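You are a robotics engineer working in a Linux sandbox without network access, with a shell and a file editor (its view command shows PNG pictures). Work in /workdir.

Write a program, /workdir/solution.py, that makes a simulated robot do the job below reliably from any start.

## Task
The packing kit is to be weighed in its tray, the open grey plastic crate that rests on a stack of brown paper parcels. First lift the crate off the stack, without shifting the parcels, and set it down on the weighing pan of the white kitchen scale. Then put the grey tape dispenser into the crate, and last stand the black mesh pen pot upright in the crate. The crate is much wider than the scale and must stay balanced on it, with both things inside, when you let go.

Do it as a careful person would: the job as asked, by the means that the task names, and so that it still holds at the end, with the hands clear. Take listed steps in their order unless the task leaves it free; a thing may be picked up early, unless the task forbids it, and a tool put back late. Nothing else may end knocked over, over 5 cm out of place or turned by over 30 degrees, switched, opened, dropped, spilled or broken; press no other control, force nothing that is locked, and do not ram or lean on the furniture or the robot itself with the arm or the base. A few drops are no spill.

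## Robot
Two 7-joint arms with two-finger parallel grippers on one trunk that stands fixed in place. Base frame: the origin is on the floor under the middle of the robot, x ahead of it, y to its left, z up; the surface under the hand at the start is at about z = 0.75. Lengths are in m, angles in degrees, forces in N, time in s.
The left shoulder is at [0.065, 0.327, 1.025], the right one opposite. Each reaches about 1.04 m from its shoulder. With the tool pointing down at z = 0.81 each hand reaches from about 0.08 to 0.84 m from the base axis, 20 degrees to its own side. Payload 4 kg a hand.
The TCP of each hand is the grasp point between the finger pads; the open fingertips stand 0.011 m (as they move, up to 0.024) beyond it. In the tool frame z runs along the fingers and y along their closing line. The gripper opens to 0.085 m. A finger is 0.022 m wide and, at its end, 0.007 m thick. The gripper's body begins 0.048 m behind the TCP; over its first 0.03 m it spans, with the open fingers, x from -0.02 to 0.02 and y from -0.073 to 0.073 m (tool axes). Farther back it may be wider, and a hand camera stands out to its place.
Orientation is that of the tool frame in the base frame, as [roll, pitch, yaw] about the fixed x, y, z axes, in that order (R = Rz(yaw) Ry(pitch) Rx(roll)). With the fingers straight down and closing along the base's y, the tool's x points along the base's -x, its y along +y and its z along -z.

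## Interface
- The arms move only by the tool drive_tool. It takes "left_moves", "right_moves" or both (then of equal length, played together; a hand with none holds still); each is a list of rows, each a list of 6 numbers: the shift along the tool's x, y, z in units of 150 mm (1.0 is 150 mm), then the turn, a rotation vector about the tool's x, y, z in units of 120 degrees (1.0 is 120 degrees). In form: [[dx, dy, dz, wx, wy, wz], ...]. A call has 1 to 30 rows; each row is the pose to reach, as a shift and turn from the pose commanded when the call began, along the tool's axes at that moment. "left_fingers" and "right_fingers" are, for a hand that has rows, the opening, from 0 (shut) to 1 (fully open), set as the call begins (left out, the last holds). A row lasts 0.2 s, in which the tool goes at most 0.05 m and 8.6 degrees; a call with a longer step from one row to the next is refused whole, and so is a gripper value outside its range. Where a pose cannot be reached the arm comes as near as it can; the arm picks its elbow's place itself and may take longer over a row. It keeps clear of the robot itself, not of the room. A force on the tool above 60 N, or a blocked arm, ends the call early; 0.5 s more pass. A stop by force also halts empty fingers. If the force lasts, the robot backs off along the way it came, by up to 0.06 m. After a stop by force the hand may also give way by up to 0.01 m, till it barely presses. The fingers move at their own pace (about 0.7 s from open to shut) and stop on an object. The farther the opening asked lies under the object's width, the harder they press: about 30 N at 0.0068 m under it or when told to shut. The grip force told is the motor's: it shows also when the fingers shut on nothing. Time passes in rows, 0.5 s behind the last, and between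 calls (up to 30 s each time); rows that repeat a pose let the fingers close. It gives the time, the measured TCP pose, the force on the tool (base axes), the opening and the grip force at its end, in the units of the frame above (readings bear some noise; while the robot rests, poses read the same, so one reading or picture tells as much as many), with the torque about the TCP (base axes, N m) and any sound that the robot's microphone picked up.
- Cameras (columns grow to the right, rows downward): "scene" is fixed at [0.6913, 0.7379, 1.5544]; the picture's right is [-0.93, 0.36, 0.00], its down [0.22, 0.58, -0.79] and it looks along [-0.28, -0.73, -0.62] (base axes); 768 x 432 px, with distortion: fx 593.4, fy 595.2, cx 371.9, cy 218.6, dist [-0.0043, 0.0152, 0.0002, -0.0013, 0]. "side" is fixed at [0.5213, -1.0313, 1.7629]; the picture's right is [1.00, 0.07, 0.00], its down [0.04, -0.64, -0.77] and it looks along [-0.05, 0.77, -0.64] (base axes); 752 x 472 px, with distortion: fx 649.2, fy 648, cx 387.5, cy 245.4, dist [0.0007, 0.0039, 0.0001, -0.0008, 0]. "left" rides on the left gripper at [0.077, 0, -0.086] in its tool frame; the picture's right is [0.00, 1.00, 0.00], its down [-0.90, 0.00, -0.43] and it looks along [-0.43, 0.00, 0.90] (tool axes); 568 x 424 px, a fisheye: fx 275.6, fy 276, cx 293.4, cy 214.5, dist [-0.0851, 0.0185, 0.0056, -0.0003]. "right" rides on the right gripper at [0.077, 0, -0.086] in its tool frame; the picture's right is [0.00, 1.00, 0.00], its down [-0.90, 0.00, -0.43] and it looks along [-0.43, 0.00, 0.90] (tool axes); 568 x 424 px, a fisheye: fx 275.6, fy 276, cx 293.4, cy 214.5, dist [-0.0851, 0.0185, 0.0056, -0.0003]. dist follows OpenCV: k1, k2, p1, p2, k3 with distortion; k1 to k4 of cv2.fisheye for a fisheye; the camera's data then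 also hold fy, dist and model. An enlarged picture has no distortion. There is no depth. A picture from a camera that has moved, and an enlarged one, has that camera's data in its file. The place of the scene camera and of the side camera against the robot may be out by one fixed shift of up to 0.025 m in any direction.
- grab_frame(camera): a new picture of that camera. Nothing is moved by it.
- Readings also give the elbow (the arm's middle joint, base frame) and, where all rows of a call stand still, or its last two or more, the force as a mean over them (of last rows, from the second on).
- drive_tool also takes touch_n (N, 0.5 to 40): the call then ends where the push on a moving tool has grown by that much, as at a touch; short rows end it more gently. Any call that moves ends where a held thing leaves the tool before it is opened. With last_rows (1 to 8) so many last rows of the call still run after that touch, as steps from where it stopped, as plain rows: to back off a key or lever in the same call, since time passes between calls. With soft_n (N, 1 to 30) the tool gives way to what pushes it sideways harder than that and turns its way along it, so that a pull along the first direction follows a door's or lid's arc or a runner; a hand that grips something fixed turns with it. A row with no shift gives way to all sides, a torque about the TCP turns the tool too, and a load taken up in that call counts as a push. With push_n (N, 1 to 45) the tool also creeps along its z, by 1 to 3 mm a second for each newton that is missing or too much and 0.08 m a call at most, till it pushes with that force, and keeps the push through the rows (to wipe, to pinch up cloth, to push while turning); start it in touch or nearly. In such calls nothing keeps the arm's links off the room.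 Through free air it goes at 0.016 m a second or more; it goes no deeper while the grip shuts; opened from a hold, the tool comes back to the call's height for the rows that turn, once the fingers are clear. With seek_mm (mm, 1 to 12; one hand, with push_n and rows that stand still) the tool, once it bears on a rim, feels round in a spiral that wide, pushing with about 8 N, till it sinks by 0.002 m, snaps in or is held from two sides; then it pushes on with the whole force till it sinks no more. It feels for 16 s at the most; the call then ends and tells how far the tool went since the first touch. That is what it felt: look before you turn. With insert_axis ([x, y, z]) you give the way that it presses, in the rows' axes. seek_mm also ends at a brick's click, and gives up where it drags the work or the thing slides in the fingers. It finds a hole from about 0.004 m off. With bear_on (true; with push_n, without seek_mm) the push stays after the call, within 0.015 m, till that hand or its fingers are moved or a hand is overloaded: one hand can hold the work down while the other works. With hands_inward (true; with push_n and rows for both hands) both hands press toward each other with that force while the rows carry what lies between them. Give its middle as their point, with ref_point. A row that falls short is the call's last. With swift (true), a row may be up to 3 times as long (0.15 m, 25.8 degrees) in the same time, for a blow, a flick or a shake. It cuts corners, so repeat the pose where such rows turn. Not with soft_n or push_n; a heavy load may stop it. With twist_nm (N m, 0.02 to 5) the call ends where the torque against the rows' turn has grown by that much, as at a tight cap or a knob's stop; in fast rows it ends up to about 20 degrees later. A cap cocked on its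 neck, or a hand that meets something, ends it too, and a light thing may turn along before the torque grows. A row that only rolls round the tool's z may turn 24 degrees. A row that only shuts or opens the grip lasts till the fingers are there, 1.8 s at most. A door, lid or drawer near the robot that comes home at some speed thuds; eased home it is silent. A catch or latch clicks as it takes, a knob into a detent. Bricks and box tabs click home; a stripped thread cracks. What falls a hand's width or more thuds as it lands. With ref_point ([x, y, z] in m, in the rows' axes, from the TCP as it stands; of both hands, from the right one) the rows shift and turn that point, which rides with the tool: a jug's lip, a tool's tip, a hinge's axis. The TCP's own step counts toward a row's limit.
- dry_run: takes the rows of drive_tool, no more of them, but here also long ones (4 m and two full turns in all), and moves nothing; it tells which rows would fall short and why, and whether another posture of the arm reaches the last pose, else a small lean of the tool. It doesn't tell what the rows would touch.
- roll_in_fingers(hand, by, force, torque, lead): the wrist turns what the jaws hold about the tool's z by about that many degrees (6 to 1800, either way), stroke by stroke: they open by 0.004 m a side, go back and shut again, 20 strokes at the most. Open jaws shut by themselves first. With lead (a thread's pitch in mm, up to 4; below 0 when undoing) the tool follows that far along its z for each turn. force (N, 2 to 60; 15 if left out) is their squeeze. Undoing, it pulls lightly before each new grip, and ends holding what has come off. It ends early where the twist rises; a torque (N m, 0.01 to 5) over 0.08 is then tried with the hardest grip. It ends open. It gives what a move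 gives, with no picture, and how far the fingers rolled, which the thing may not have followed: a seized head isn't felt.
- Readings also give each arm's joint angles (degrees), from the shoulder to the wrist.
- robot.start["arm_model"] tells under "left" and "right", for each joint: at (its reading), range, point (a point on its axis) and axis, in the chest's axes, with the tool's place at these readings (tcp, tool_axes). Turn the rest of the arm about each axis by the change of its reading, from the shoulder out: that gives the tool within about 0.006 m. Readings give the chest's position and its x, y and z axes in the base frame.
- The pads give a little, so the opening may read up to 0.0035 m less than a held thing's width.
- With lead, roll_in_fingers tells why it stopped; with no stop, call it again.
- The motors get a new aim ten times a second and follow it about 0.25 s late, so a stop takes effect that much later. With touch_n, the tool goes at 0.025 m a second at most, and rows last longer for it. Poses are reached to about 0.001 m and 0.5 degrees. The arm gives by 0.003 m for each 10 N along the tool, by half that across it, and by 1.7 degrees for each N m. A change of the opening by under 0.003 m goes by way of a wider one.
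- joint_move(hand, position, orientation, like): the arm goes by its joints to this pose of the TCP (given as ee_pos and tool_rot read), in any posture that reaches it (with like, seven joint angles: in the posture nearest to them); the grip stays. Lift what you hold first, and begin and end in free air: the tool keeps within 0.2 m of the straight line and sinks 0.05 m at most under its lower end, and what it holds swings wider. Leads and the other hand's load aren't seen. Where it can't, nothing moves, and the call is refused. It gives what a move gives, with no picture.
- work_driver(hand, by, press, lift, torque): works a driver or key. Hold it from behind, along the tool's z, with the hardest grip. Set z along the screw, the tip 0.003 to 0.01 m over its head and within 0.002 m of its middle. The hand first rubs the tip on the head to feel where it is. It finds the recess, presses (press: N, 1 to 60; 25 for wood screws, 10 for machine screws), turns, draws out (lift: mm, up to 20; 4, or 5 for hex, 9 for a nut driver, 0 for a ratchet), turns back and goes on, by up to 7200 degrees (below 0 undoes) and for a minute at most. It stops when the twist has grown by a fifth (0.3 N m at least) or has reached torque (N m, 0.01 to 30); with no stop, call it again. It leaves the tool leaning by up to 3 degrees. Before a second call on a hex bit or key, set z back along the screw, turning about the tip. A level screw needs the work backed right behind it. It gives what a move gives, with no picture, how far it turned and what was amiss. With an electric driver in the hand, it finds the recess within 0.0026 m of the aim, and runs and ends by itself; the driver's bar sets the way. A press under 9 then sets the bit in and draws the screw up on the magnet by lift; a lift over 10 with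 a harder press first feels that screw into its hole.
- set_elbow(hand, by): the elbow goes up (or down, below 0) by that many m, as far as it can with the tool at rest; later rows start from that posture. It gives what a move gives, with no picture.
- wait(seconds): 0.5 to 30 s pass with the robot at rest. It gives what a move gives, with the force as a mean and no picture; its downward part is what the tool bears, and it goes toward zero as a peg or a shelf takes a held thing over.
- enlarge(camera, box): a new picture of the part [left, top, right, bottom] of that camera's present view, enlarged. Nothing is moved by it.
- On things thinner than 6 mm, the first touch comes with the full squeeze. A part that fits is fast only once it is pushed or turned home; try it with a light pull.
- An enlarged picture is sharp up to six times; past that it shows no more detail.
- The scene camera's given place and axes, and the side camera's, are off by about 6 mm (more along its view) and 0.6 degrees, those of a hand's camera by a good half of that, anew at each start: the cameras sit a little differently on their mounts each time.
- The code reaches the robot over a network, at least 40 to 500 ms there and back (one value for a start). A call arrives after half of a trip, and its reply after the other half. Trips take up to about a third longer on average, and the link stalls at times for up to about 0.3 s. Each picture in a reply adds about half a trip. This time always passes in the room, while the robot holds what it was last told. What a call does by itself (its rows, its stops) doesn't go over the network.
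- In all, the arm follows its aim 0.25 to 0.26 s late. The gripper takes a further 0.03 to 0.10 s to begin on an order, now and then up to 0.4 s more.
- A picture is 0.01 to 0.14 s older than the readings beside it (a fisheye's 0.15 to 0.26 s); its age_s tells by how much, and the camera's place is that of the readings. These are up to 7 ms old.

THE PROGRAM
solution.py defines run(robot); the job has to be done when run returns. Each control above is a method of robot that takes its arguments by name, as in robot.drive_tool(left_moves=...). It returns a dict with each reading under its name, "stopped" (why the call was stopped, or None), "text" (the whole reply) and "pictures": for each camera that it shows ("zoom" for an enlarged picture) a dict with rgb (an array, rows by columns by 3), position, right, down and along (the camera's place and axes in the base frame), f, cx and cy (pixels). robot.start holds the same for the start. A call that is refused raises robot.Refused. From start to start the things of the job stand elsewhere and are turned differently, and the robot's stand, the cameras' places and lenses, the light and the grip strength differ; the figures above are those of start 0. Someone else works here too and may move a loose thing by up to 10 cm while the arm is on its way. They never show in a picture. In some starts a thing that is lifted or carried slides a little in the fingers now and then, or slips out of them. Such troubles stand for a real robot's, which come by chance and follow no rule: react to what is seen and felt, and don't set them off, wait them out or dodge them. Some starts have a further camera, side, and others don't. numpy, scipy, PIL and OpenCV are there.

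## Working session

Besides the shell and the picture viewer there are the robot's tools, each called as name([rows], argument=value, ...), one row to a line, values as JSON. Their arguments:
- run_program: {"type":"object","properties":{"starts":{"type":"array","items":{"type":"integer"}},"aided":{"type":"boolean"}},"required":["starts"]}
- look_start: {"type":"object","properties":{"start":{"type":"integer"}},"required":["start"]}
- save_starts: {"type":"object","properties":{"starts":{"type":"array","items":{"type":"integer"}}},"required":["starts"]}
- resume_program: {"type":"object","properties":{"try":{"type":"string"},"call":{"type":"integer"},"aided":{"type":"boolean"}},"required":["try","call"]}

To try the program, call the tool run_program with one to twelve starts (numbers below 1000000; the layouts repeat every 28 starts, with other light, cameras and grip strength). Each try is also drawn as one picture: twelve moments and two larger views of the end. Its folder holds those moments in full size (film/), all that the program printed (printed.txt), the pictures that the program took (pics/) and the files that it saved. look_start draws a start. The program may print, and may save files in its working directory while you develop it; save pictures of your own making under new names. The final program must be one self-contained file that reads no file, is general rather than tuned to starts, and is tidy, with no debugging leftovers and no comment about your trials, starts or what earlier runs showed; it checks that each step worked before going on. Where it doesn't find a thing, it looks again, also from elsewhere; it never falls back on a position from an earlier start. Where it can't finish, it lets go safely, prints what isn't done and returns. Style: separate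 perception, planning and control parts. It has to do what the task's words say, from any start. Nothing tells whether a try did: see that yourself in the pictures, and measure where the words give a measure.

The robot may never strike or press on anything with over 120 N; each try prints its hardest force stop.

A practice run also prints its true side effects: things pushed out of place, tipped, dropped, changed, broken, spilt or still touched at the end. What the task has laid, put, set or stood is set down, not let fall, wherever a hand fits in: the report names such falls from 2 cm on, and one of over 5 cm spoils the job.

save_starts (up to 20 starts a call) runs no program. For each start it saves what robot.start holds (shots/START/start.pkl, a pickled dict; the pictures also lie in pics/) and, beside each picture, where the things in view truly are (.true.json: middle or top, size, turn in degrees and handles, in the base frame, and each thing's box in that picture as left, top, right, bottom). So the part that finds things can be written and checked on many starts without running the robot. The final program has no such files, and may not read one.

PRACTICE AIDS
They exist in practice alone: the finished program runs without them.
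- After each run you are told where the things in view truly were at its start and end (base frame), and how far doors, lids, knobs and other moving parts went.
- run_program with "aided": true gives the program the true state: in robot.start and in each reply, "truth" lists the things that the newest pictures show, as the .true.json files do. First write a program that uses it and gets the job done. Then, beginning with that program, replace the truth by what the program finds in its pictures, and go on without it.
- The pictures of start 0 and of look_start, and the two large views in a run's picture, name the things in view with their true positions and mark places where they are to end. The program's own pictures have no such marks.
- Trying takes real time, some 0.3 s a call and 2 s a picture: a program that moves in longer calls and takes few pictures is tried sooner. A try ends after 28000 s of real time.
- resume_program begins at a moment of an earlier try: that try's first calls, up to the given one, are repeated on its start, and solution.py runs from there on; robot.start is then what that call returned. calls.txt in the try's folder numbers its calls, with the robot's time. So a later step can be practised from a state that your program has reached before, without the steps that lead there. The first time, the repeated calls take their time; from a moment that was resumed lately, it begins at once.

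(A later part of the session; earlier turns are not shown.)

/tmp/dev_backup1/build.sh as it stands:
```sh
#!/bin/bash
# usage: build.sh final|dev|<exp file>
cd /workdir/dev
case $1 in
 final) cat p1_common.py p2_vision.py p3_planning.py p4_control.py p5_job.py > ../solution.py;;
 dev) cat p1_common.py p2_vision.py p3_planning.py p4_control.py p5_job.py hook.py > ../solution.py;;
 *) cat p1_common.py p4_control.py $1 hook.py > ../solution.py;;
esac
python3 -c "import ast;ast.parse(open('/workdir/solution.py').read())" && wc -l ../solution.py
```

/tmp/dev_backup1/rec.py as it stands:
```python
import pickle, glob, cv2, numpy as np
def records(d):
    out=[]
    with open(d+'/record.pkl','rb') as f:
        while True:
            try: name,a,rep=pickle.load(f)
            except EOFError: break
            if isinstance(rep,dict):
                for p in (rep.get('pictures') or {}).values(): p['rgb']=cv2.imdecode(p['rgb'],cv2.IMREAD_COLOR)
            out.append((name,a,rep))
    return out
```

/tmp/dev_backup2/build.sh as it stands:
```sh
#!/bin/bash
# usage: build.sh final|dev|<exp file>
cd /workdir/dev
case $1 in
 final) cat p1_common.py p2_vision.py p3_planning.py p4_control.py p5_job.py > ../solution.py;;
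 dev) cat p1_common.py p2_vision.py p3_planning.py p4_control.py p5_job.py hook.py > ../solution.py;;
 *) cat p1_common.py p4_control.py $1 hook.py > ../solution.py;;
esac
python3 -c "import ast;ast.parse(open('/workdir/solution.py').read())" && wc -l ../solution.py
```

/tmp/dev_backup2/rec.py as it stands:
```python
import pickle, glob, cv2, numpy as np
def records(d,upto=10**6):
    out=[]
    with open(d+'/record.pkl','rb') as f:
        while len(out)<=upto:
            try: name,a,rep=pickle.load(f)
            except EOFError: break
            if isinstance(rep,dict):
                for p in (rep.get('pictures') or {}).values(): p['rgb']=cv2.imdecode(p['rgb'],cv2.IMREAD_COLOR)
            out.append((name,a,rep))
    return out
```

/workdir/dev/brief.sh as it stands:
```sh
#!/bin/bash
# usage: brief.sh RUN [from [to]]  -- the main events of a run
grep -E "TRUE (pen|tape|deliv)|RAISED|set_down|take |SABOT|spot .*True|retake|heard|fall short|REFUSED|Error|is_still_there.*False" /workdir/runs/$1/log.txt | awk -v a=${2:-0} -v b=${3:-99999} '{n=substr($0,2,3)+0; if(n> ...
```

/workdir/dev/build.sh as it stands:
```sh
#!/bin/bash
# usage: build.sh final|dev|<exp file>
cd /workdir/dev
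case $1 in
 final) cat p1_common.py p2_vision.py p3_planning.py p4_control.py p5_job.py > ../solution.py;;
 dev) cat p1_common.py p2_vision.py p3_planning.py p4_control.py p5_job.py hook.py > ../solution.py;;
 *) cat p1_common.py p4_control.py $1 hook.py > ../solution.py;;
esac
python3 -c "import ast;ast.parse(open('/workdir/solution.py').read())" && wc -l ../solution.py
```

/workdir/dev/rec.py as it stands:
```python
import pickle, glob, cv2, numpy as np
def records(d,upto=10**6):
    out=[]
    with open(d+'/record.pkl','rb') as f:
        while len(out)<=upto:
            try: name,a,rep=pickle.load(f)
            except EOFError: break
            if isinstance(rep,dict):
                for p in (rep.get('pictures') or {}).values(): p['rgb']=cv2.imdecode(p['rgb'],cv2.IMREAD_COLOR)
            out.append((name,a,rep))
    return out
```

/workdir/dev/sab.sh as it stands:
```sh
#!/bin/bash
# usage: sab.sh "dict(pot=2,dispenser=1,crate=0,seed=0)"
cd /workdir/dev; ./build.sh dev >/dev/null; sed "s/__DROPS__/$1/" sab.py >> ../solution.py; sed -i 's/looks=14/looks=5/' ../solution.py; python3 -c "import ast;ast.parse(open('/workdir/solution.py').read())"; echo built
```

run_program(starts=[24,22,5,13], aided=true)

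```text
start 24: the program ran to its end; ended at 393 s after 142 calls; force stops 0; side effects: none; picture: runs/018_start24/film.png
truly, at the start (base frame, m): delivery crate middle [0.41, 0.3, 0.92], turned -90.0 degrees; kitchen scale pan top [0.458, -0.1, 0.768], turned -90.0 degrees; tape dispenser middle [0.343, -0.343, 0.786], turned 16.0 degrees; crate top [0.41, 0.3, 0.872], turned -90.0 degrees; pen pot middle [0.613, 0.153, 0.799], turned -1.0 degrees; wrapped pack of box blanks middle [0.41, 0.3, 0.832], turned -90.0 degrees; kitchen scale middle [0.44, -0.1, 0.759], turned -90.0 degrees; kitchen scale tare button middle [0.354, -0.155, 0.769], slid to -0.0 (shut 0.0, open 0.002); desk fan vanes middle [0.793, -0.09, 1.015], turned to -0.0 degrees (shut 0.0, open 180.0); wrapped pack of box blanks middle [0.41, 0.3, 0.777], turned -90.0 degrees; desk fan speed dial middle [0.765, -0.09, 0.797], turned to 0.0 degrees (shut 0.0, open 120.0); order card middle [0.55, -0.35, 0.75], turned -88.0 degrees; top green box blank tuck flap middle [0.598, 0.363, 0.758], turned to -0.1 degrees (shut 90.0, open 0.0)
truly, at the end (base frame, m): delivery crate middle [0.511, -0.102, 0.828], turned -80.0 degrees; kitchen scale pan top [0.458, -0.1, 0.768], turned -90.0 degrees; tape dispenser middle [0.472, -0.143, 0.816], turned 75.0 degrees; crate top [0.511, -0.102, 0.78], turned -80.0 degrees; pen pot middle [0.423, -0.014, 0.829], turned 7.0 degrees; wrapped pack of box blanks middle [0.41, 0.3, 0.832], turned -90.0 degrees; ink pad middle [0.549, -0.505, 0.757], turned -90.0 degrees; marker pen middle [0.58, -0.62, 0.759], turned -2.0 degrees; sponge middle [0.58, -0.72, 0.766]
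truly, parts that move: kitchen scale tare button slides from 0 (shut) to 2 (open) mm: -0 at the start, -0 to -0 on the way, -0 at the end; desk fan vanes turns from 0 (shut) to 180 (open) degrees: -0 at the start, -0 to -0 on the way, -0 at the end; desk fan speed dial turns from 0 (shut) to 120 (open) degrees: 0 at the start, 0 to 0 on the way, 0 at the end; top green box blank tuck flap turns from 90 (shut) to 0 (open) degrees: -0.1 at the start, -0.1 to -0.1 on the way, -0.1 at the end; green box blank tuck flap turns from 90 (shut) to 0 (open) degrees: 0 at the start, 0 to 0 on the way, 0 at the end; green box blank tuck flap turns from 90 (shut) to 0 (open) degrees: -0 at the start, -0 to -0 on the way, -0 at the end; top green box blank left dust flap turns from 90 (shut) to 0 (open) degrees: 0 at the start, 0 to 0 on the way, 0 at the end; top green box blank lid turns from 90 (shut) to 0 (open) degrees: 0 at the start, 0 to 0 on the way, 0 at the end
The dispenser is set aside first.
Setback: the dispenser has moved.
The pot is set aside first.
share 0.64
Setback: SABOTAGE slip 0.
share 0.5
Done: the kit stands in its crate on the scale.

start 22: the program ran to its end; ended at 379 s after 138 calls; force stops 0; side effects: none; picture: runs/018_start22/film.png
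truly, at the start (base frame, m): delivery crate middle [0.46, 0.25, 0.92], turned -90.0 degrees; kitchen scale pan top [0.508, -0.15, 0.768], turned -90.0 degrees; tape dispenser middle [0.519, -0.41, 0.786], turned 91.0 degrees; crate top [0.46, 0.25, 0.872], turned -90.0 degrees; pen pot middle [0.835, 0.079, 0.799], turned 104.0 degrees; wrapped pack of box blanks middle [0.46, 0.25, 0.832], turned -90.0 degrees; wrapped pack of box blanks middle [0.46, 0.25, 0.777], turned -90.0 degrees; kitchen scale tare button middle [0.404, -0.205, 0.769], slid to -0.0 (shut 0.0, open 0.002); kitchen scale middle [0.49, -0.15, 0.759], turned -90.0 degrees; top green box blank tuck flap middle [0.648, 0.313, 0.758], turned to -0.1 degrees (shut 90.0, open 0.0); green box blank tuck flap middle [0.645, 0.319, 0.754], turned to 0.0 degrees (shut 90.0, open 0.0); desk fan vanes middle [0.843, -0.14, 1.015], turned to -0.0 degrees (shut 0.0, open 180.0); order card middle [0.6, -0.4, 0.75], turned -88.0 degrees
truly, at the end (base frame, m): delivery crate middle [0.559, -0.151, 0.828], turned -80.0 degrees; kitchen scale pan top [0.508, -0.15, 0.768], turned -90.0 degrees; tape dispenser middle [0.522, -0.189, 0.816], turned 105.0 degrees; crate top [0.559, -0.151, 0.78], turned -80.0 degrees; pen pot middle [0.574, -0.062, 0.829], turned 134.0 degrees; ink pad middle [0.599, -0.555, 0.757], turned -90.0 degrees
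truly, parts that move: kitchen scale tare button slides from 0 (shut) to 2 (open) mm: -0 at the start, -0 to -0 on the way, -0 at the end; top green box blank tuck flap turns from 90 (shut) to 0 (open) degrees: -0.1 at the start, -0.1 to -0.1 on the way, -0.1 at the end; green box blank tuck flap turns from 90 (shut) to 0 (open) degrees: 0 at the start, 0 to 0 on the way, 0 at the end; desk fan vanes turns from 0 (shut) to 180 (open) degrees: -0 at the start, -0 to -0 on the way, -0 at the end; desk fan speed dial turns from 0 (shut) to 120 (open) degrees: 0 at the start, 0 to 0 on the way, 0 at the end; top green box blank left dust flap turns from 90 (shut) to 0 (open) degrees: 0 at the start, 0 to 0 on the way, 0 at the end; ink pad lid turns from 0 (shut) to 180 (open) degrees: 180 at the start, 180 to 180 on the way, 180 at the end; top green box blank right dust flap turns from 90 (shut) to 0 (open) degrees: -0 at the start, -0 to -0 on the way, -0 at the end
The dispenser is set aside first.
Setback: the dispenser has moved.
The dispenser is set aside first.
share 0.48
Setback: SABOTAGE slip 0.
share 0.51
Done: the kit stands in its crate on the scale.

start 5: the program ran to its end; ended at 313 s after 117 calls; force stops 0; side effects: none; picture: runs/018_start5/film.png
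truly, at the start (base frame, m): delivery crate middle [0.51, 0.35, 0.92], turned -90.0 degrees; kitchen scale pan top [0.558, -0.05, 0.768], turned -90.0 degrees; tape dispenser middle [0.424, -0.535, 0.786], turned 100.0 degrees; crate top [0.51, 0.35, 0.872], turned -90.0 degrees; pen pot middle [0.83, 0.182, 0.799], turned -106.0 degrees; kitchen scale tare button middle [0.454, -0.105, 0.769], slid to -0.0 (shut 0.0, open 0.002); wrapped pack of box blanks middle [0.51, 0.35, 0.832], turned -90.0 degrees; kitchen scale middle [0.54, -0.05, 0.759], turned -90.0 degrees; wrapped pack of box blanks middle [0.51, 0.35, 0.777], turned -90.0 degrees
truly, at the end (base frame, m): delivery crate middle [0.61, -0.052, 0.828], turned -81.0 degrees; kitchen scale pan top [0.558, -0.05, 0.768], turned -90.0 degrees; tape dispenser middle [0.573, -0.087, 0.816], turned 135.0 degrees; crate top [0.61, -0.052, 0.78], turned -81.0 degrees; pen pot middle [0.617, 0.015, 0.829], turned -100.0 degrees; wrapped pack of box blanks middle [0.51, 0.35, 0.832], turned -90.0 degrees
truly, parts that move: kitchen scale tare button slides from 0 (shut) to 2 (open) mm: -0 at the start, -0 to -0 on the way, -0 at the end; desk fan vanes turns from 0 (shut) to 180 (open) degrees: -0 at the start, -0 to -0 on the way, -0 at the end; top green box blank tuck flap turns from 90 (shut) to 0 (open) degrees: -0.1 at the start, -0.1 to -0.1 on the way, -0.1 at the end; green box blank tuck flap turns from 90 (shut) to 0 (open) degrees: 0 at the start, 0 to 0 on the way, 0 at the end; green box blank tuck flap turns from 90 (shut) to 0 (open) degrees: -0 at the start, -0 to -0 on the way, -0 at the end; top green box blank left dust flap turns from 90 (shut) to 0 (open) degrees: 0 at the start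, 0 to 0 on the way, 0 at the end; top green box blank lid turns from 90 (shut) to 0 (open) degrees: 0 at the start, 0 to 0 on the way, 0 at the end; top green box blank right dust flap turns from 90 (shut) to 0 (open) degrees: -0 at the start, -0 to -0 on the way, -0 at the end
share 0.65
Setback: SABOTAGE slip 0.
share 0.63
Setback: the dispenser has moved.
Done: the kit stands in its crate on the scale.

start 13: the program ran to its end; ended at 303 s after 118 calls; force stops 0; side effects: none; picture: runs/018_start13/film.png
truly, at the start (base frame, m): delivery crate middle [0.51, 0.25, 0.92], turned -90.0 degrees; kitchen scale pan top [0.558, -0.15, 0.768], turned -90.0 degrees; tape dispenser middle [0.477, -0.59, 0.786], turned -94.0 degrees; crate top [0.51, 0.25, 0.872], turned -90.0 degrees; pen pot middle [0.794, 0.124, 0.799], turned 162.0 degrees; wrapped pack of box blanks middle [0.51, 0.25, 0.832], turned -90.0 degrees; kitchen scale tare button middle [0.454, -0.205, 0.769], slid to -0.0 (shut 0.0, open 0.002); wrapped pack of box blanks middle [0.51, 0.25, 0.777], turned -90.0 degrees; kitchen scale middle [0.54, -0.15, 0.759], turned -90.0 degrees
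truly, at the end (base frame, m): delivery crate middle [0.606, -0.152, 0.828], turned -80.0 degrees; kitchen scale pan top [0.558, -0.15, 0.768], turned -90.0 degrees; tape dispenser middle [0.569, -0.188, 0.816], turned -90.0 degrees; crate top [0.606, -0.152, 0.78], turned -80.0 degrees; pen pot middle [0.573, -0.05, 0.829], turned 166.0 degrees
truly, parts that move: kitchen scale tare button slides from 0 (shut) to 2 (open) mm: -0 at the start, -0 to -0 on the way, -0 at the end; desk fan vanes turns from 0 (shut) to 180 (open) degrees: -0 at the start, -0 to -0 on the way, -0 at the end; green box blank tuck flap turns from 90 (shut) to 0 (open) degrees: 0 at the start, 0 to 0 on the way, 0 at the end; top green box blank tuck flap turns from 90 (shut) to 0 (open) degrees: -0.1 at the start, -0.1 to -0.1 on the way, -0.1 at the end; top green box blank right dust flap turns from 90 (shut) to 0 (open) degrees: -0 at the start, -0 to -0 on the way, -0 at the end; green box blank right dust flap turns from 90 (shut) to 0 (open) degrees: -0 at the start, -0 to -0 on the way, -0 at the end; green box blank right dust flap turns from 90 (shut) to 0 (open) degrees: -0 at the start, -0 to -0 on the way, -0 at the end; top green box blank lid turns from 90 (shut) to 0 (open) degrees: 0 at the start, 0 to 0 on the way, 0 at the end
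share 0.62
Setback: SABOTAGE slip 0.
share 0.58
Done: the kit stands in its crate on the scale.
```

```bash
cd /workdir/dev; for s in 24 22 5 13; do echo == $s; ./brief.sh 018_start$s | grep -v "tape\|pen pot" | grep -A6 "SABOTAGE crate" | grep -v "RAISED\|take" | cut -c1-110 ; done; for s in 24 22 5; do grep -B4 "confirm.*has moved" ../runs/018_start$s/log.txt | grep -E "TRUE tape|track|recog" | cut -c1-170; done
```

```text
== 24
[ 55 169.6] SABOTAGE crate ['left', 'right'] 2 9 (0.479,0.032,0.889 y6.6 t0.2)
[ 65 186.4] TRUE delivery crate [0.471, 0.011, 0.889] -88.0 22
[ 65 186.4] spot crate -> True 76.3s
[ 74 232.4] set_down (0.513,-0.100,0.768 y10.0 t0.0)
[ 77 239.9] TRUE delivery crate [0.47, 0.034, 0.96] -88.0 1
== 22
[ 46 131.5] SABOTAGE crate ['left', 'right'] 8 9 (0.511,0.049,0.890 y5.1 t0.0)
[ 56 151.1] TRUE delivery crate [0.505, 0.061, 0.92] -86.0 0
[ 56 151.1] spot crate -> True 104.2s
[ 65 198.6] set_down (0.562,-0.151,0.768 y10.0 t0.0)
[ 67 201.2] TRUE delivery crate [0.505, 0.06, 0.949] -86.0 0
== 5
[ 20 70.5] SABOTAGE crate ['left', 'right'] 2 9 (0.577,0.084,0.890 y5.7 t0.0)
[ 30 87.7] TRUE delivery crate [0.572, 0.06, 0.889] -88.0 22
[ 30 87.7] spot crate -> True 65.1s
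[ 39 133.6] set_down (0.610,-0.047,0.768 y9.0 t0.0)
[ 42 141.1] TRUE delivery crate [0.572, 0.083, 0.962] -88.0 0
== 13
[ 20 69.2] SABOTAGE crate ['left', 'right'] 2 9 (0.578,-0.016,0.890 y6.7 t0.5)
[ 30 87.0] TRUE delivery crate [0.572, -0.037, 0.89] -87.0 22
[ 30 87.0] spot crate -> True 84.2s
[ 39 132.8] set_down (0.611,-0.149,0.768 y10.0 t0.0)
[ 41 139.4] TRUE delivery crate [0.57, -0.015, 0.959] -86.0 3
[ 20   79.0]         TRUE tape dispenser [0.353, -0.417, 0.786] 17.0 0
[ 20   79.0]      track <view right 20> dispenser -> None 
[ 20   79.0]      recognise <view right 20> dispenser (0.3451,-0.3450,0.7500 y18.8 t0.0) 0.1300 -> <dispenser (0.3551,-0.4179,0.7500 y16.7 t0.0) 0.77/0.31> 
[ 14   62.0]         TRUE tape dispenser [0.48, -0.357, 0.786] 84.0 0
[ 14   62.0]      track <view right 14> dispenser -> None 
[ 14   62.0]      recognise <view right 14> dispenser (0.5197,-0.4088,0.7500 y90.8 t0.0) 0.1300 -> <dispenser (0.4819,-0.3568,0.7500 y83.9 t0.0) 0.92/0.64> 
[ 68  190.2]        TRUE tape dispenser [0.453, -0.49, 0.786] 99.0 0
[ 68  190.2]     track <view right 68> dispenser -> None 
[ 68  190.2]     recognise <view right 68> dispenser (0.4199,-0.5314,0.7500 y100.7 t0.0) 0.1300 -> <dispenser (0.4515,-0.4871,0.7500 y98.3 t0.0) 0.84/0.55> 
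```

```bash
cd /workdir/dev; ./sab.sh "dict(pot=1,seed=1)"
```

```text
built
```

run_program(starts=[4,8,12,19,23,25], aided=true)

```text
start 4: the program ran to its end; ended at 547 s after 184 calls; force stops 0; side effects: none; picture: runs/019_start4/film.png
truly, at the start (base frame, m): delivery crate middle [0.46, 0.3, 0.92], turned -90.0 degrees; kitchen scale pan top [0.508, -0.1, 0.768], turned -90.0 degrees; tape dispenser middle [0.389, -0.372, 0.786], turned 14.0 degrees; crate top [0.46, 0.3, 0.872], turned -90.0 degrees; pen pot middle [0.673, 0.058, 0.799], turned -135.0 degrees; wrapped pack of box blanks middle [0.46, 0.3, 0.832], turned -90.0 degrees; kitchen scale tare button middle [0.404, -0.155, 0.769], slid to -0.0 (shut 0.0, open 0.002); kitchen scale middle [0.49, -0.1, 0.759], turned -90.0 degrees; wrapped pack of box blanks middle [0.46, 0.3, 0.777], turned -90.0 degrees; desk fan vanes middle [0.843, -0.09, 1.015], turned to -0.0 degrees (shut 0.0, open 180.0); order card middle [0.6, -0.35, 0.75], turned -88.0 degrees
truly, at the end (base frame, m): delivery crate middle [0.561, -0.1, 0.828], turned -81.0 degrees; kitchen scale pan top [0.508, -0.1, 0.768], turned -90.0 degrees; tape dispenser middle [0.534, -0.134, 0.816], turned 15.0 degrees; crate top [0.561, -0.1, 0.78], turned -81.0 degrees; pen pot middle [0.504, -0.029, 0.829], turned 77.0 degrees; wrapped pack of box blanks middle [0.46, 0.3, 0.832], turned -90.0 degrees
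truly, parts that move: kitchen scale tare button slides from 0 (shut) to 2 (open) mm: -0 at the start, -0 to -0 on the way, -0 at the end; desk fan vanes turns from 0 (shut) to 180 (open) degrees: -0 at the start, -0 to -0 on the way, -0 at the end; desk fan speed dial turns from 0 (shut) to 120 (open) degrees: 0 at the start, 0 to 0 on the way, 0 at the end; top green box blank tuck flap turns from 90 (shut) to 0 (open) degrees: -0.1 at the start, -0.1 to -0.1 on the way, -0.1 at the end; green box blank tuck flap turns from 90 (shut) to 0 (open) degrees: 0 at the start, 0 to 0 on the way, 0 at the end; top green box blank left dust flap turns from 90 (shut) to 0 (open) degrees: 0 at the start, 0 to 0 on the way, 0 at the end; top green box blank left back hook flap turns from 90 (shut) to 0 (open) degrees: -0 at the start, -0 to -0 on the way, -0 at the end; green box blank left back hook flap turns from 90 (shut) to 0 (open) degrees: -0 at the start, -0 to -0 on the way, -0 at the end
The pot is set aside first.
Setback: SABOTAGE slip 0.
The pot is set aside first.
Setback: the pot has moved.
The pot is set aside first.
Setback: the pot isn't seen where it was.
The pot is set aside first.
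Setback: the pot has moved.
The pot is set aside first.
Setback: the pot isn't seen where it was.
The pot is set aside first.
share 0.74
Done: the kit stands in its crate on the scale.

start 8: the program ran to its end; ended at 535 s after 177 calls; force stops 0; side effects: none; picture: runs/019_start8/film.png
truly, at the start (base frame, m): delivery crate middle [0.51, 0.35, 0.92], turned -90.0 degrees; kitchen scale pan top [0.558, -0.05, 0.768], turned -90.0 degrees; tape dispenser middle [0.394, -0.461, 0.786], turned -147.0 degrees; crate top [0.51, 0.35, 0.872], turned -90.0 degrees; pen pot middle [0.791, 0.207, 0.799], turned -165.0 degrees; wrapped pack of box blanks middle [0.51, 0.35, 0.832], turned -90.0 degrees; wrapped pack of box blanks middle [0.51, 0.35, 0.777], turned -90.0 degrees; kitchen scale tare button middle [0.454, -0.105, 0.769], slid to -0.0 (shut 0.0, open 0.002); kitchen scale middle [0.54, -0.05, 0.759], turned -90.0 degrees
truly, at the end (base frame, m): delivery crate middle [0.611, -0.051, 0.828], turned -80.0 degrees; tape dispenser middle [0.574, -0.087, 0.816], turned -105.0 degrees; crate top [0.611, -0.051, 0.78], turned -80.0 degrees; pen pot middle [0.608, 0.051, 0.829], turned -37.0 degrees; wrapped pack of box blanks middle [0.51, 0.35, 0.832], turned -90.0 degrees
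truly, parts that move: kitchen scale tare button slides from 0 (shut) to 2 (open) mm: -0 at the start, -0 to -0 on the way, -0 at the end; desk fan vanes turns from 0 (shut) to 180 (open) degrees: -0 at the start, -0 to -0 on the way, -0 at the end; top green box blank tuck flap turns from 90 (shut) to 0 (open) degrees: -0.1 at the start, -0.1 to -0.1 on the way, -0.1 at the end; top green box blank left dust flap turns from 90 (shut) to 0 (open) degrees: 0 at the start, 0 to 0 on the way, 0 at the end; top green box blank lid turns from 90 (shut) to 0 (open) degrees: 0 at the start, 0 to 0 on the way, 0 at the end; top green box blank right dust flap turns from 90 (shut) to 0 (open) degrees: -0 at the start, -0 to -0 on the way, -0 at the end; green box blank right dust flap turns from 90 (shut) to 0 (open) degrees: -0 at the start, -0 to -0 on the way, -0 at the end; green box blank right dust flap turns from 90 (shut) to 0 (open) degrees: -0 at the start, -0 to -0 on the way, -0 at the end
share 0.31
Setback: the pot isn't between the fingers.
Setback: the pot has moved.
Setback: SABOTAGE slip 0.
Setback: the pot is nowhere to be seen.
The pot is set aside first.
Setback: the pot isn't between the fingers.
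Setback: the pot isn't between the fingers.
Done: the kit stands in its crate on the scale.

start 12: the program ran to its end; ended at 257 s after 104 calls; force stops 0; side effects: none; picture: runs/019_start12/film.png
truly, at the start (base frame, m): delivery crate middle [0.46, 0.3, 0.92], turned -90.0 degrees; kitchen scale pan top [0.508, -0.1, 0.768], turned -90.0 degrees; tape dispenser middle [0.406, -0.569, 0.786], turned -40.0 degrees; crate top [0.46, 0.3, 0.872], turned -90.0 degrees; pen pot middle [0.825, 0.159, 0.799], turned 75.0 degrees; wrapped pack of box blanks middle [0.46, 0.3, 0.832], turned -90.0 degrees; wrapped pack of box blanks middle [0.46, 0.3, 0.777], turned -90.0 degrees; kitchen scale tare button middle [0.404, -0.155, 0.769], slid to -0.0 (shut 0.0, open 0.002); kitchen scale middle [0.49, -0.1, 0.759], turned -90.0 degrees
truly, at the end (base frame, m): delivery crate middle [0.557, -0.102, 0.828], turned -81.0 degrees; kitchen scale pan top [0.508, -0.1, 0.768], turned -90.0 degrees; tape dispenser middle [0.517, -0.134, 0.816], turned -45.0 degrees; crate top [0.557, -0.102, 0.78], turned -81.0 degrees; pen pot middle [0.55, -0.027, 0.829], turned 17.0 degrees; wrapped pack of box blanks middle [0.46, 0.3, 0.832], turned -90.0 degrees
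truly, parts that move: kitchen scale tare button slides from 0 (shut) to 2 (open) mm: -0 at the start, -0 to -0 on the way, -0 at the end; desk fan vanes turns from 0 (shut) to 180 (open) degrees: -0 at the start, -0 to -0 on the way, -0 at the end; desk fan speed dial turns from 0 (shut) to 120 (open) degrees: 0 at the start, 0 to 0 on the way, 0 at the end; top green box blank tuck flap turns from 90 (shut) to 0 (open) degrees: -0.1 at the start, -0.1 to -0.1 on the way, -0.1 at the end; top green box blank right dust flap turns from 90 (shut) to 0 (open) degrees: -0 at the start, -0 to -0 on the way, -0 at the end; green box blank right dust flap turns from 90 (shut) to 0 (open) degrees: -0 at the start, -0 to -0 on the way, -0 at the end; green box blank right dust flap turns from 90 (shut) to 0 (open) degrees: -0 at the start, -0 to -0 on the way, -0 at the end; top green box blank lid turns from 90 (shut) to 0 (open) degrees: 0 at the start, 0 to 0 on the way, 0 at the end
share 0.49
Setback: SABOTAGE slip 0.
Done: the kit stands in its crate on the scale.

start 19: the program ran to its end; ended at 463 s after 153 calls; force stops 0; side effects: pen pot tipped; pen pot was dropped, not set down; pen pot was let fall 15 cm into its place; picture: runs/019_start19/film.png
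truly, at the start (base frame, m): delivery crate middle [0.51, 0.3, 0.92], turned -90.0 degrees; kitchen scale pan top [0.558, -0.1, 0.768], turned -90.0 degrees; tape dispenser middle [0.523, -0.529, 0.786], turned 47.0 degrees; crate top [0.51, 0.3, 0.872], turned -90.0 degrees; pen pot middle [0.79, 0.146, 0.799], turned -113.0 degrees; wrapped pack of box blanks middle [0.51, 0.3, 0.832], turned -90.0 degrees; wrapped pack of box blanks middle [0.51, 0.3, 0.777], turned -90.0 degrees; kitchen scale tare button middle [0.454, -0.155, 0.769], slid to -0.0 (shut 0.0, open 0.002); kitchen scale middle [0.54, -0.1, 0.759], turned -90.0 degrees
truly, at the end (base frame, m): delivery crate middle [0.608, -0.103, 0.828], turned -80.0 degrees; kitchen scale pan top [0.558, -0.1, 0.768], turned -90.0 degrees; tape dispenser middle [0.569, -0.142, 0.816], turned 75.0 degrees; crate top [0.608, -0.103, 0.78], turned -80.0 degrees; pen pot middle [0.692, -0.035, 0.82], turned -170.0 degrees; wrapped pack of box blanks middle [0.51, 0.3, 0.832], turned -90.0 degrees
truly, parts that move: kitchen scale tare button slides from 0 (shut) to 2 (open) mm: -0 at the start, -0 to -0 on the way, -0 at the end; desk fan vanes turns from 0 (shut) to 180 (open) degrees: -0 at the start, -0 to -0 on the way, -0 at the end; top green box blank tuck flap turns from 90 (shut) to 0 (open) degrees: -0.1 at the start, -0.1 to -0.1 on the way, -0.1 at the end; green box blank tuck flap turns from 90 (shut) to 0 (open) degrees: 0 at the start, 0 to 0 on the way, 0 at the end; top green box blank left dust flap turns from 90 (shut) to 0 (open) degrees: 0 at the start, 0 to 0 on the way, 0 at the end; top green box blank lid turns from 90 (shut) to 0 (open) degrees: 0 at the start, 0 to 0 on the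 way, 0 at the end; top green box blank right dust flap turns from 90 (shut) to 0 (open) degrees: -0 at the start, -0 to -0 on the way, -0 at the end; green box blank right dust flap turns from 90 (shut) to 0 (open) degrees: -0 at the start, -0 to -0 on the way, -0 at the end
share 0.56
Setback: the dispenser has moved.
Setback: SABOTAGE slip 0.
The pot is set aside first.
Setback: there is no way to set the pot aside.
The pot is set aside first.
Setback: the pot has moved.
The pot is set aside first.
Setback: there is no way to set the pot aside.
The pot is set aside first.
Setback: there is no way to set the pot aside.
The pot is set aside first.
Setback: there is no way to set the pot aside.
Not done: the pen pot isn't seen to be stood upright in the crate.

start 23: the program ran to its end; ended at 487 s after 144 calls; force stops 0; side effects: pen pot tipped; pen pot was dropped, not set down; pen pot was let fall 14 cm into its place; picture: runs/019_start23/film.png
truly, at the start (base frame, m): delivery crate middle [0.46, 0.3, 0.92], turned -90.0 degrees; kitchen scale pan top [0.508, -0.1, 0.768], turned -90.0 degrees; tape dispenser middle [0.343, -0.526, 0.786], turned 79.0 degrees; crate top [0.46, 0.3, 0.872], turned -90.0 degrees; pen pot middle [0.823, 0.188, 0.799], turned 53.0 degrees; wrapped pack of box blanks middle [0.46, 0.3, 0.832], turned -90.0 degrees; wrapped pack of box blanks middle [0.46, 0.3, 0.777], turned -90.0 degrees; kitchen scale tare button middle [0.404, -0.155, 0.769], slid to -0.0 (shut 0.0, open 0.002); kitchen scale middle [0.49, -0.1, 0.759], turned -90.0 degrees
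truly, at the end (base frame, m): delivery crate middle [0.563, -0.1, 0.828], turned -81.0 degrees; kitchen scale pan top [0.508, -0.1, 0.768], turned -90.0 degrees; tape dispenser middle [0.521, -0.138, 0.816], turned 75.0 degrees; crate top [0.563, -0.1, 0.78], turned -81.0 degrees; pen pot middle [0.745, 0.03, 0.79], turned 163.0 degrees; wrapped pack of box blanks middle [0.46, 0.3, 0.832], turned -90.0 degrees
truly, parts that move: kitchen scale tare button slides from 0 (shut) to 2 (open) mm: -0 at the start, -0 to -0 on the way, -0 at the end; desk fan vanes turns from 0 (shut) to 180 (open) degrees: -0 at the start, -0 to -0 on the way, -0 at the end; desk fan speed dial turns from 0 (shut) to 120 (open) degrees: 0 at the start, 0 to 0 on the way, 0 at the end; top green box blank tuck flap turns from 90 (shut) to 0 (open) degrees: -0.1 at the start, -0.1 to -0.1 on the way, -0.1 at the end; green box blank tuck flap turns from 90 (shut) to 0 (open) degrees: 0 at the start, 0 to 0 on the way, 0 at the end; top green box blank right dust flap turns from 90 (shut) to 0 (open) degrees: -0 at the start, -0 to -0 on the way, -0 at the end; green box blank right dust flap turns from 90 (shut) to 0 (open) degrees: -0 at the start, -0 to -0 on the way, -0 at the end; green box blank right dust flap turns from 90 (shut) to 0 (open) degrees: -0 at the start, -0 to -0 on the way, -0 at the end
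share 0.9
Setback: SABOTAGE slip 0.
The pot is set aside first.
Setback: there is no way to set the pot aside.
The pot is set aside first.
Setback: there is no way to set the pot aside.
The pot is set aside first.
Setback: there is no way to set the pot aside.
The pot is set aside first.
Setback: there is no way to set the pot aside.
Not done: the pen pot isn't seen to be stood upright in the crate.

start 25: the program ran to its end; ended at 638 s after 187 calls; force stops 1, the hardest at 60 N; side effects: pen pot tipped; pen pot was dropped, not set down; tape dispenser was dropped, not set down; tape dispenser was let fall 7 cm into its place; pen pot was let fall 14 cm into its place; picture: runs/019_start25/film.png
truly, at the start (base frame, m): delivery crate middle [0.46, 0.3, 0.92], turned -90.0 degrees; kitchen scale pan top [0.508, -0.1, 0.768], turned -90.0 degrees; tape dispenser middle [0.389, -0.372, 0.786], turned 78.0 degrees; crate top [0.46, 0.3, 0.872], turned -90.0 degrees; pen pot middle [0.684, 0.115, 0.799], turned 27.0 degrees; wrapped pack of box blanks middle [0.46, 0.3, 0.832], turned -90.0 degrees; kitchen scale tare button middle [0.404, -0.155, 0.769], slid to -0.0 (shut 0.0, open 0.002); kitchen scale middle [0.49, -0.1, 0.759], turned -90.0 degrees; wrapped pack of box blanks middle [0.46, 0.3, 0.777], turned -90.0 degrees; desk fan vanes middle [0.843, -0.09, 1.015], turned to -0.0 degrees (shut 0.0, open 180.0)
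truly, at the end (base frame, m): delivery crate middle [0.46, 0.3, 0.92], turned -90.0 degrees; kitchen scale pan top [0.508, -0.1, 0.768], turned -90.0 degrees; tape dispenser middle [0.368, -0.36, 0.786], turned 78.0 degrees; crate top [0.46, 0.3, 0.872], turned -90.0 degrees; pen pot middle [0.85, 0.288, 0.798], turned -24.0 degrees; wrapped pack of box blanks middle [0.46, 0.3, 0.832], turned -90.0 degrees
truly, parts that move: kitchen scale tare button slides from 0 (shut) to 2 (open) mm: -0 at the start, -0 to -0 on the way, -0 at the end; desk fan vanes turns from 0 (shut) to 180 (open) degrees: -0 at the start, -0 to -0 on the way, -0 at the end; desk fan speed dial turns from 0 (shut) to 120 (open) degrees: 0 at the start, 0 to 0 on the way, 0 at the end; ink pad lid turns from 0 (shut) to 180 (open) degrees: 180 at the start, 180 to 180 on the way, 180 at the end; top green box blank left dust flap turns from 90 (shut) to 0 (open) degrees: 0 at the start, 0 to 0 on the way, -0 at the end; top green box blank tuck flap turns from 90 (shut) to 0 (open) degrees: -0.1 at the start, -0.1 to -0.1 on the way, -0.1 at the end; top green box blank left back hook flap turns from 90 (shut) to 0 (open) degrees: -0 at the start, -0 to 0.2 on the way, 0.2 at the end; green box blank tuck flap turns from 90 (shut) to 0 (open) degrees: 0 at the start, 0 to 0 on the way, -0 at the end
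The dispenser is set aside first.
Setback: the right hand fell short of its path.
Setback: the right hand fell short of its path.
The dispenser is set aside first.
Setback: the held thing slipped out of the fingers.
The pot is set aside first.
Setback: SABOTAGE slip 0.
The pot is set aside first.
Setback: the pot isn't seen where it was.
Setback: the pot is nowhere to be seen.
The pot is set aside first.
Setback: the pot isn't seen where it was.
The pot is set aside first.
Setback: the pot has moved.
The pot is set aside first.
Setback: the pot isn't seen where it was.
The pot is set aside first.
Setback: the pot has moved.
The pot is set aside first.
Setback: the pot isn't seen where it was.
Not done: the crate isn't seen to be set down on the scale's pan; the tape dispenser isn't seen to be set down in the crate; the pen pot isn't seen to be stood upright in the crate.
```

```bash
cd /workdir/dev; ./brief.sh 019_start25 7 | cut -c1-140 | head -60; grep -n "!" ../runs/019_start25/log.txt | cut -c1-260 | head
```

```text
[ 12 48.5] take dispenser
[ 18 64.2] set_down (0.400,-0.390,0.750 y0.0 t0.0)
[ 20 72.5] bring_thing RAISED Setback('a move was stopped: stopped in row 7 (right hand): the force on the tool passed its limit at 60 N (th
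[ 20 72.5] set_down (0.388,-0.370,0.750 y77.5 t0.0)
[ 21 78.9] bring_thing RAISED FellShort('the right hand fell short of its path')
[ 27 89.9] TRUE tape dispenser [0.387, -0.377, 0.786] 78.0 0
[ 27 89.9] spot dispenser -> True 6.0s
[ 31 99.0] take dispenser
[ 37 116.2] set_down (0.400,-0.390,0.750 y0.0 t0.0)
[ 38 119.8] bring_thing RAISED Slip('the held thing slipped out of the fingers')
[ 44 130.7] TRUE tape dispenser [0.368, -0.36, 0.786] 78.0 0
[ 44 130.7] spot dispenser -> True 6.6s
[ 50 147.4] take pot
[ 57 169.2] set_down (0.835,0.150,0.750 y60.0 t0.0)
[ 58 173.4] SABOTAGE pot ['left'] 15 35 (0.730,0.127,0.885 y18.7 t4.2)
[ 59 174.7] ! ['heard: thud']
[ 61 178.3] bring_thing RAISED Slip('SABOTAGE slip 0')
[ 67 187.9] TRUE pen pot [0.85, 0.288, 0.798] -24.0 90
[ 70 196.8] spot pot -> True 4.8s
[ 80 231.1] take pot
[ 84 252.2] confirm <view left 84> pot RAISED Setback("the pot isn't seen where it was")
[102 307.2] find RAISED Setback('the pot is nowhere to be seen')
[107 321.3] spot pot -> True 4.9s
[118 363.1] take pot
[122 385.6] confirm <view left 122> pot RAISED Setback("the pot isn't seen where it was")
[132 415.2] spot pot -> True 5.2s
[135 424.1] confirm <view left 135> pot RAISED Setback('the pot has moved')
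[149 492.4] take pot
[153 504.4] confirm <view left 153> pot RAISED Setback("the pot isn't seen where it was")
[163 535.4] spot pot -> True 4.1s
[169 558.6] confirm <view left 169> pot RAISED Setback('the pot has moved')
[179 596.1] take pot
[183 619.5] confirm <view left 183> pot RAISED Setback("the pot isn't seen where it was")
48:[ 20   72.5]      ! stopped in row 7 (right hand): the force on the tool passed its limit at 60 N (the reading []
89:[ 38  119.8]      ! stopped in row 14 (right hand): the held thing left the tool; the commanded pose is now th []
127:[ 59  174.7]      !  ['heard: thud']
```

```bash
cd /workdir/dev; cat calls.py; python3 calls.py 019_start25 10 26 right | cut -c1-250; sed -n 25,60p ../runs/019_start25/log.txt | cut -c1-150
```

```text
import sys
exec(open('/workdir/dev/rec.py').read())
R=records('/workdir/runs/'+sys.argv[1]); hands=sys.argv[4:] or ('left','right')
for n in range(int(sys.argv[2]),min(len(R),int(sys.argv[3])+1)):
    name,a,r=R[n]
    if isinstance(r,dict) and 'left_ee_pos' in r:
        print(n,name,[(k,len(v) if isinstance(v,list) else v) for k,v in a.items()],(r['stopped'] or '')[:40])
        for h in hands: print('    ',h[0],r[h+'_ee_pos'],r[h+'_tool_rot'],'F',r[h+'_contact_force'],'T',r[h+'_ft_torque'],r[h+'_width'])
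10 drive_tool [('right_moves', 14)] 
     r [0.3903, -0.3795, 0.9876] [179.9, -0.1, 89.8] F [0.4, 0.7, 0.2] T [-0.01, -0.01, 0.04] 0.0852
13 drive_tool [('right_moves', 12)] 
     r [0.3866, -0.37, 0.856] [179.8, 0.5, 77.4] F [-0.1, -0.2, -0.5] T [0.01, 0.03, -0.04] 0.0852
15 drive_tool [('right_moves', 3)] 
     r [0.3877, -0.3709, 0.8563] [-179.8, 0.1, 77.4] F [-0.4, 0.2, -0.7] T [0.01, -0.06, -0.01] 0.0852
16 drive_tool [('right_moves', 18), ('touch_n', 5.0)] 
     r [0.3875, -0.3717, 0.7798] [179.9, -0.2, 77.4] F [1.4, -0.4, -0.6] T [0.02, 0.0, 0.03] 0.0852
18 drive_tool [('right_moves', 5), ('right_fingers', 0.0)] 
     r [0.3875, -0.372, 0.7806] [179.6, -0.4, 77.8] F [1.6, 0.5, 2.0] T [0.18, 0.03, 0.09] 0.0582
19 drive_tool [('right_moves', 28)] 
     r [0.3983, -0.3885, 0.8693] [179.6, 0.1, 0.3] F [0.0, -0.1, -6.1] T [-0.02, 0.03, -0.01] 0.0182
20 drive_tool [('right_moves', 7)] stopped in row 7 (right hand): the force
     r [0.4028, -0.3916, 0.8309] [179.1, -2.1, -0.1] F [0.0, 0.4, -5.3] T [0.05, 0.02, -0.02] 0.0187
21 drive_tool [('right_moves', 28)] 
     r [0.3872, -0.3741, 0.8308] [179.2, -0.2, 77.7] F [-4.2, -3.0, 19.8] T [-0.05, 0.16, 0.04] 0.0187
22 drive_tool [('right_moves', 5), ('right_fingers', 0.4552941176470588)] 
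     r [0.3873, -0.374, 0.8308] [179.4, -0.3, 77.7] F [-0.9, 0.8, 0.4] T [0.0, -0.04, -0.01] 0.0388
23 drive_tool [('right_moves', 9)] 
     r [0.3864, -0.3705, 0.8975] [179.3, -0.3, 77.7] F [0.4, -0.4, 0.5] T [0.03, 0.02, -0.03] 0.0388
25 drive_tool [('right_moves', 13)] 
     r [0.3945, -0.3859, 1.0055] [179.9, -0.3, 120.0] F [-0.3, -0.3, 0.6] T [0.02, -0.03, -0.01] 0.0388
26 drive_tool [('right_moves', 5), ('right_fingers', 1.0)] 
     r [0.3945, -0.3859, 1.0055] [179.9, -0.3, 120.0] F [-0.1, 0.5, 0.1] T [0.0, -0.01, -0.05] 0.0852
[  6   14.3] THINGS {'crate': '(0.4608,0.2997,0.8600 y-0.2 t0.0)', 'scale': '(0.4885,-0.0999,0.7500 y-0.2 t0.0)', 'stack': '(0.4574,0.3004,0.7500 y0.4
[  6   14.3] move_crate 
[  6   14.3]  plan_berth  -> (0.5605,-0.0981,0.7680 y9.0 t0.0) 
[  6   14.3]  is_in_the_way dispenser (0.5605,-0.0981,0.7680 y9.0 t0.0) -> True 
[  6   14.3]  set_aside dispenser (0.5605,-0.0981,0.7680 y9.0 t0.0)
[  6   14.3]   look_at 
[  6   14.3]    rest left
[ 10   48.5]    look right
[ 11   48.5]    track <view right 11> dispenser -> <dispenser (0.3882,-0.3701,0.7500 y77.4 t0.0) 0.78/0.64> 
[ 11   48.5]    recognise <view right 11> dispenser (0.3882,-0.3679,0.7500 y76.6 t0.0) 0.1300 -> <dispenser (0.3882,-0.3701,0.7500 y77.4 t0.0) 0.78/0.
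[ 11   48.5]   confirm <view right 11> dispenser -> None 
[ 11   48.5]   transfer dispenser
[ 11   48.5]    rest left
[ 12   48.5]    take dispenser
[ 13   55.1]     look right
[ 14   55.1]      track <view right 14> dispenser -> <dispenser (0.3882,-0.3705,0.7500 y77.5 t0.0) 0.88/0.72> 
[ 14   55.1]      recognise <view right 14> dispenser (0.3882,-0.3701,0.7500 y77.4 t0.0) 0.1300 -> <dispenser (0.3882,-0.3705,0.7500 y77.5 t0.0) 0.88/
[ 14   55.1]     confirm <view right 14> dispenser -> None 
[ 14   55.1]     grip dispenser
[ 16   61.7]      look right
[ 17   61.7]      is_still_there <view right 17> dispenser -> True 
[ 18   64.2]    set_down (0.4000,-0.3900,0.7500 y0.0 t0.0)
[ 18   64.2]     bring_thing (0.4000,-0.3900,0.7500 y0.0 t0.0)
[ 20   72.5]      ! stopped in row 7 (right hand): the force on the tool passed its limit at 60 N (the reading []
[ 20   72.5]     bring_thing  RAISED Setback('a move was stopped: stopped in row 7 (right hand): the force on the tool passed its limit at 60 N (the r
[ 20   72.5]    set_down  RAISED Setback('a move was stopped: stopped in row 7 (right hand): the force on the tool passed its limit at 60 N (the readi
[ 20   72.5]    set_down (0.3882,-0.3705,0.7500 y77.5 t0.0)
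[ 20   72.5]     bring_thing (0.3882,-0.3705,0.7500 y77.5 t0.0)
[ 21   78.9]     bring_thing  RAISED FellShort('the right hand fell short of its path')
[ 21   78.9]    set_down  RAISED FellShort('the right hand fell short of its path')
[ 21   78.9]   transfer  RAISED FellShort('the right hand fell short of its path')
[ 21   78.9]  set_aside  RAISED FellShort('the right hand fell short of its path')
[ 21   78.9] move_crate  RAISED FellShort('the right hand fell short of its path')
[ 21   78.9] let_go 
[ 23   83.9] let_go  RAISED FellShort('the right hand fell short of its path')
[ 23   83.9] find dispenser
```

```bash
cd /workdir/dev; python3 calls.py 019_start25 38 39 right | cut -c1-200; for s in 4 8 19 23; do echo == $s; ./brief.sh 019_start$s | grep -A22 SABOTAGE | grep -v "tape\|RAISED Slip\|heard\|deliv" | cut -c1-110; done; cat t_lying.py
```

```text
38 drive_tool [('right_moves', 28)] stopped in row 14 (right hand): the held
     r [0.389, -0.3762, 0.9154] [179.8, 0.0, 67.4] F [-0.4, -0.2, -0.8] T [0.03, 0.02, -0.04] 0.0
39 drive_tool [('right_moves', 5), ('right_fingers', 0.23529411764705882)] 
     r [0.3889, -0.3763, 0.9153] [179.8, 0.0, 67.3] F [-0.3, 0.1, -0.3] T [0.0, 0.03, 0.02] 0.0196
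== 4
[ 21 79.3] SABOTAGE pot ['left'] 5 29 (0.672,0.058,0.831 y3.8 t0.0)
[ 30 95.5] TRUE pen pot [0.648, -0.094, 0.79] 22.0 90
[ 38 122.7] spot pot -> True 4.3s
[ 41 131.5] confirm <view right 41> pot RAISED Setback('the pot has moved')
[ 46 145.4] confirm <view left 46> pot RAISED Setback("the pot isn't seen where it was")
[ 60 186.1] spot pot -> True 4.4s
[ 66 207.5] confirm <view right 66> pot RAISED Setback('the pot has moved')
[ 71 223.1] confirm <view left 71> pot RAISED Setback("the pot isn't seen where it was")
[ 85 268.0] spot pot -> True 4.6s
[ 95 310.1] take pot
[102 339.0] set_down (0.865,-0.330,0.750 y0.0 t0.0)
[109 361.4] TRUE pen pot [0.866, -0.325, 0.799] 79.0 0
[110 361.4] take crate
[119 384.2] set_down (0.560,-0.099,0.768 y9.0 t0.0)
[143 431.3] take dispenser
[150 452.4] set_down (0.534,-0.134,0.780 y15.0 t0.0)
[160 477.7] take pot
== 8
[ 78 220.4] SABOTAGE pot ['left'] 22 32 (0.692,0.077,0.929 y38.3 t3.8)
[ 87 239.7] TRUE pen pot [0.683, -0.019, 0.82] 110.0 90
[103 292.0] find RAISED Setback('the pot is nowhere to be seen')
[108 309.6] spot pot -> True 5.3s
[120 356.0] take pot-girth
[126 380.8] set_down (0.400,-0.176,0.790 y-90.0 t90.0)
[133 400.2] TRUE pen pot [0.402, -0.225, 0.789] 180.0 90
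[134 400.2] take pot
[141 427.4] is_still_there <view right 141> pot -> False 
[142 430.4] grip RAISED Setback("the pot isn't between the fingers")
[143 430.4] take pot
[149 452.2] is_still_there <view right 149> pot -> False 
[150 455.3] grip RAISED Setback("the pot isn't between the fingers")
[153 460.6] take pot
[159 481.7] set_down (0.610,0.056,0.780 y60.0 t0.0)
[160 488.3] bring_thing RAISED FellShort('the right hand fell short of its path')
[160 488.3] set_down (0.610,0.056,0.780 y60.0 t0.0)
[167 507.4] TRUE pen pot [0.608, 0.051, 0.829] -37.0 0
== 19
[ 69 173.7] SABOTAGE pot ['left'] 21 32 (0.627,0.059,0.930 y-32.8 t4.4)
[ 78 188.4] TRUE pen pot [0.692, -0.035, 0.82] -170.0 90
[ 78 188.4] spot pot -> True 4.9s
[ 97 254.7] set_aside RAISED Stuck('there is no way to set the pot aside')
[105 283.9] confirm <view right 105> pot RAISED Setback('the pot has moved')
[121 332.4] set_aside RAISED Stuck('there is no way to set the pot aside')
== 23
[ 68 186.6] SABOTAGE pot ['left'] 10 29 (0.822,0.187,0.901 y0.2 t0.0)
[ 77 202.6] TRUE pen pot [0.745, 0.03, 0.79] 163.0 90
[ 83 221.2] spot pot -> True 4.8s
[ 98 278.3] set_aside RAISED Stuck('there is no way to set the pot aside')
exec(open('/workdir/dev/lib.py').read())
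d,kind,a,b=sys.argv[1],sys.argv[2],int(sys.argv[3]),int(sys.argv[4])
name={'pot':'pen pot','dispenser':'tape dispenser'}[kind]; ims=[]; c=None
for v in run_views(d,upto=b):
    if name in v.truth: c=v.truth[name]
    if v.call<a: continue
    T={**truth(int(d.split('start')[1])),**v.known}; T.pop(kind,None)
    t=time.time(); S=list(sightings_near(v,kind,T,level_pose(*(v.eye+0.15*v.frame[:3,2])),0.5,True))
    S=[s for s in S if s.seen>=shape_of(kind,s.frame).least]
    off=lambda s: np.linalg.norm(middles_of(kind,s.frame)-c['centre'])
    g=max([s for s in S if off(s)<0.02],key=lambda s:s.merit,default=None); w=max([s for s in S if off(s)>=0.02],key=lambda s:s.score,default=None)
    f=lambda s: s and f"{s.score:.2f}/{s.seen:.2f} t{tilt_of(s.frame):.0f} off {off(s)*1000:.0f}"
    print(v.call,'tilt',c['tilt'],'dist',round(np.linalg.norm(v.eye-c['centre']),2),'in view',bool(v.sees(np.array([c['centre']]),obstacles(T))[0]),'| good',f(g),'| bad',f(w),f"{time.time()-t:.0f}s")
    if g: ims.append(crop(v,kind,g.frame,300,span=0.09))
if ims: cv2.imwrite("/workdir/dev/s1.png",tile(ims[:10],5))
```

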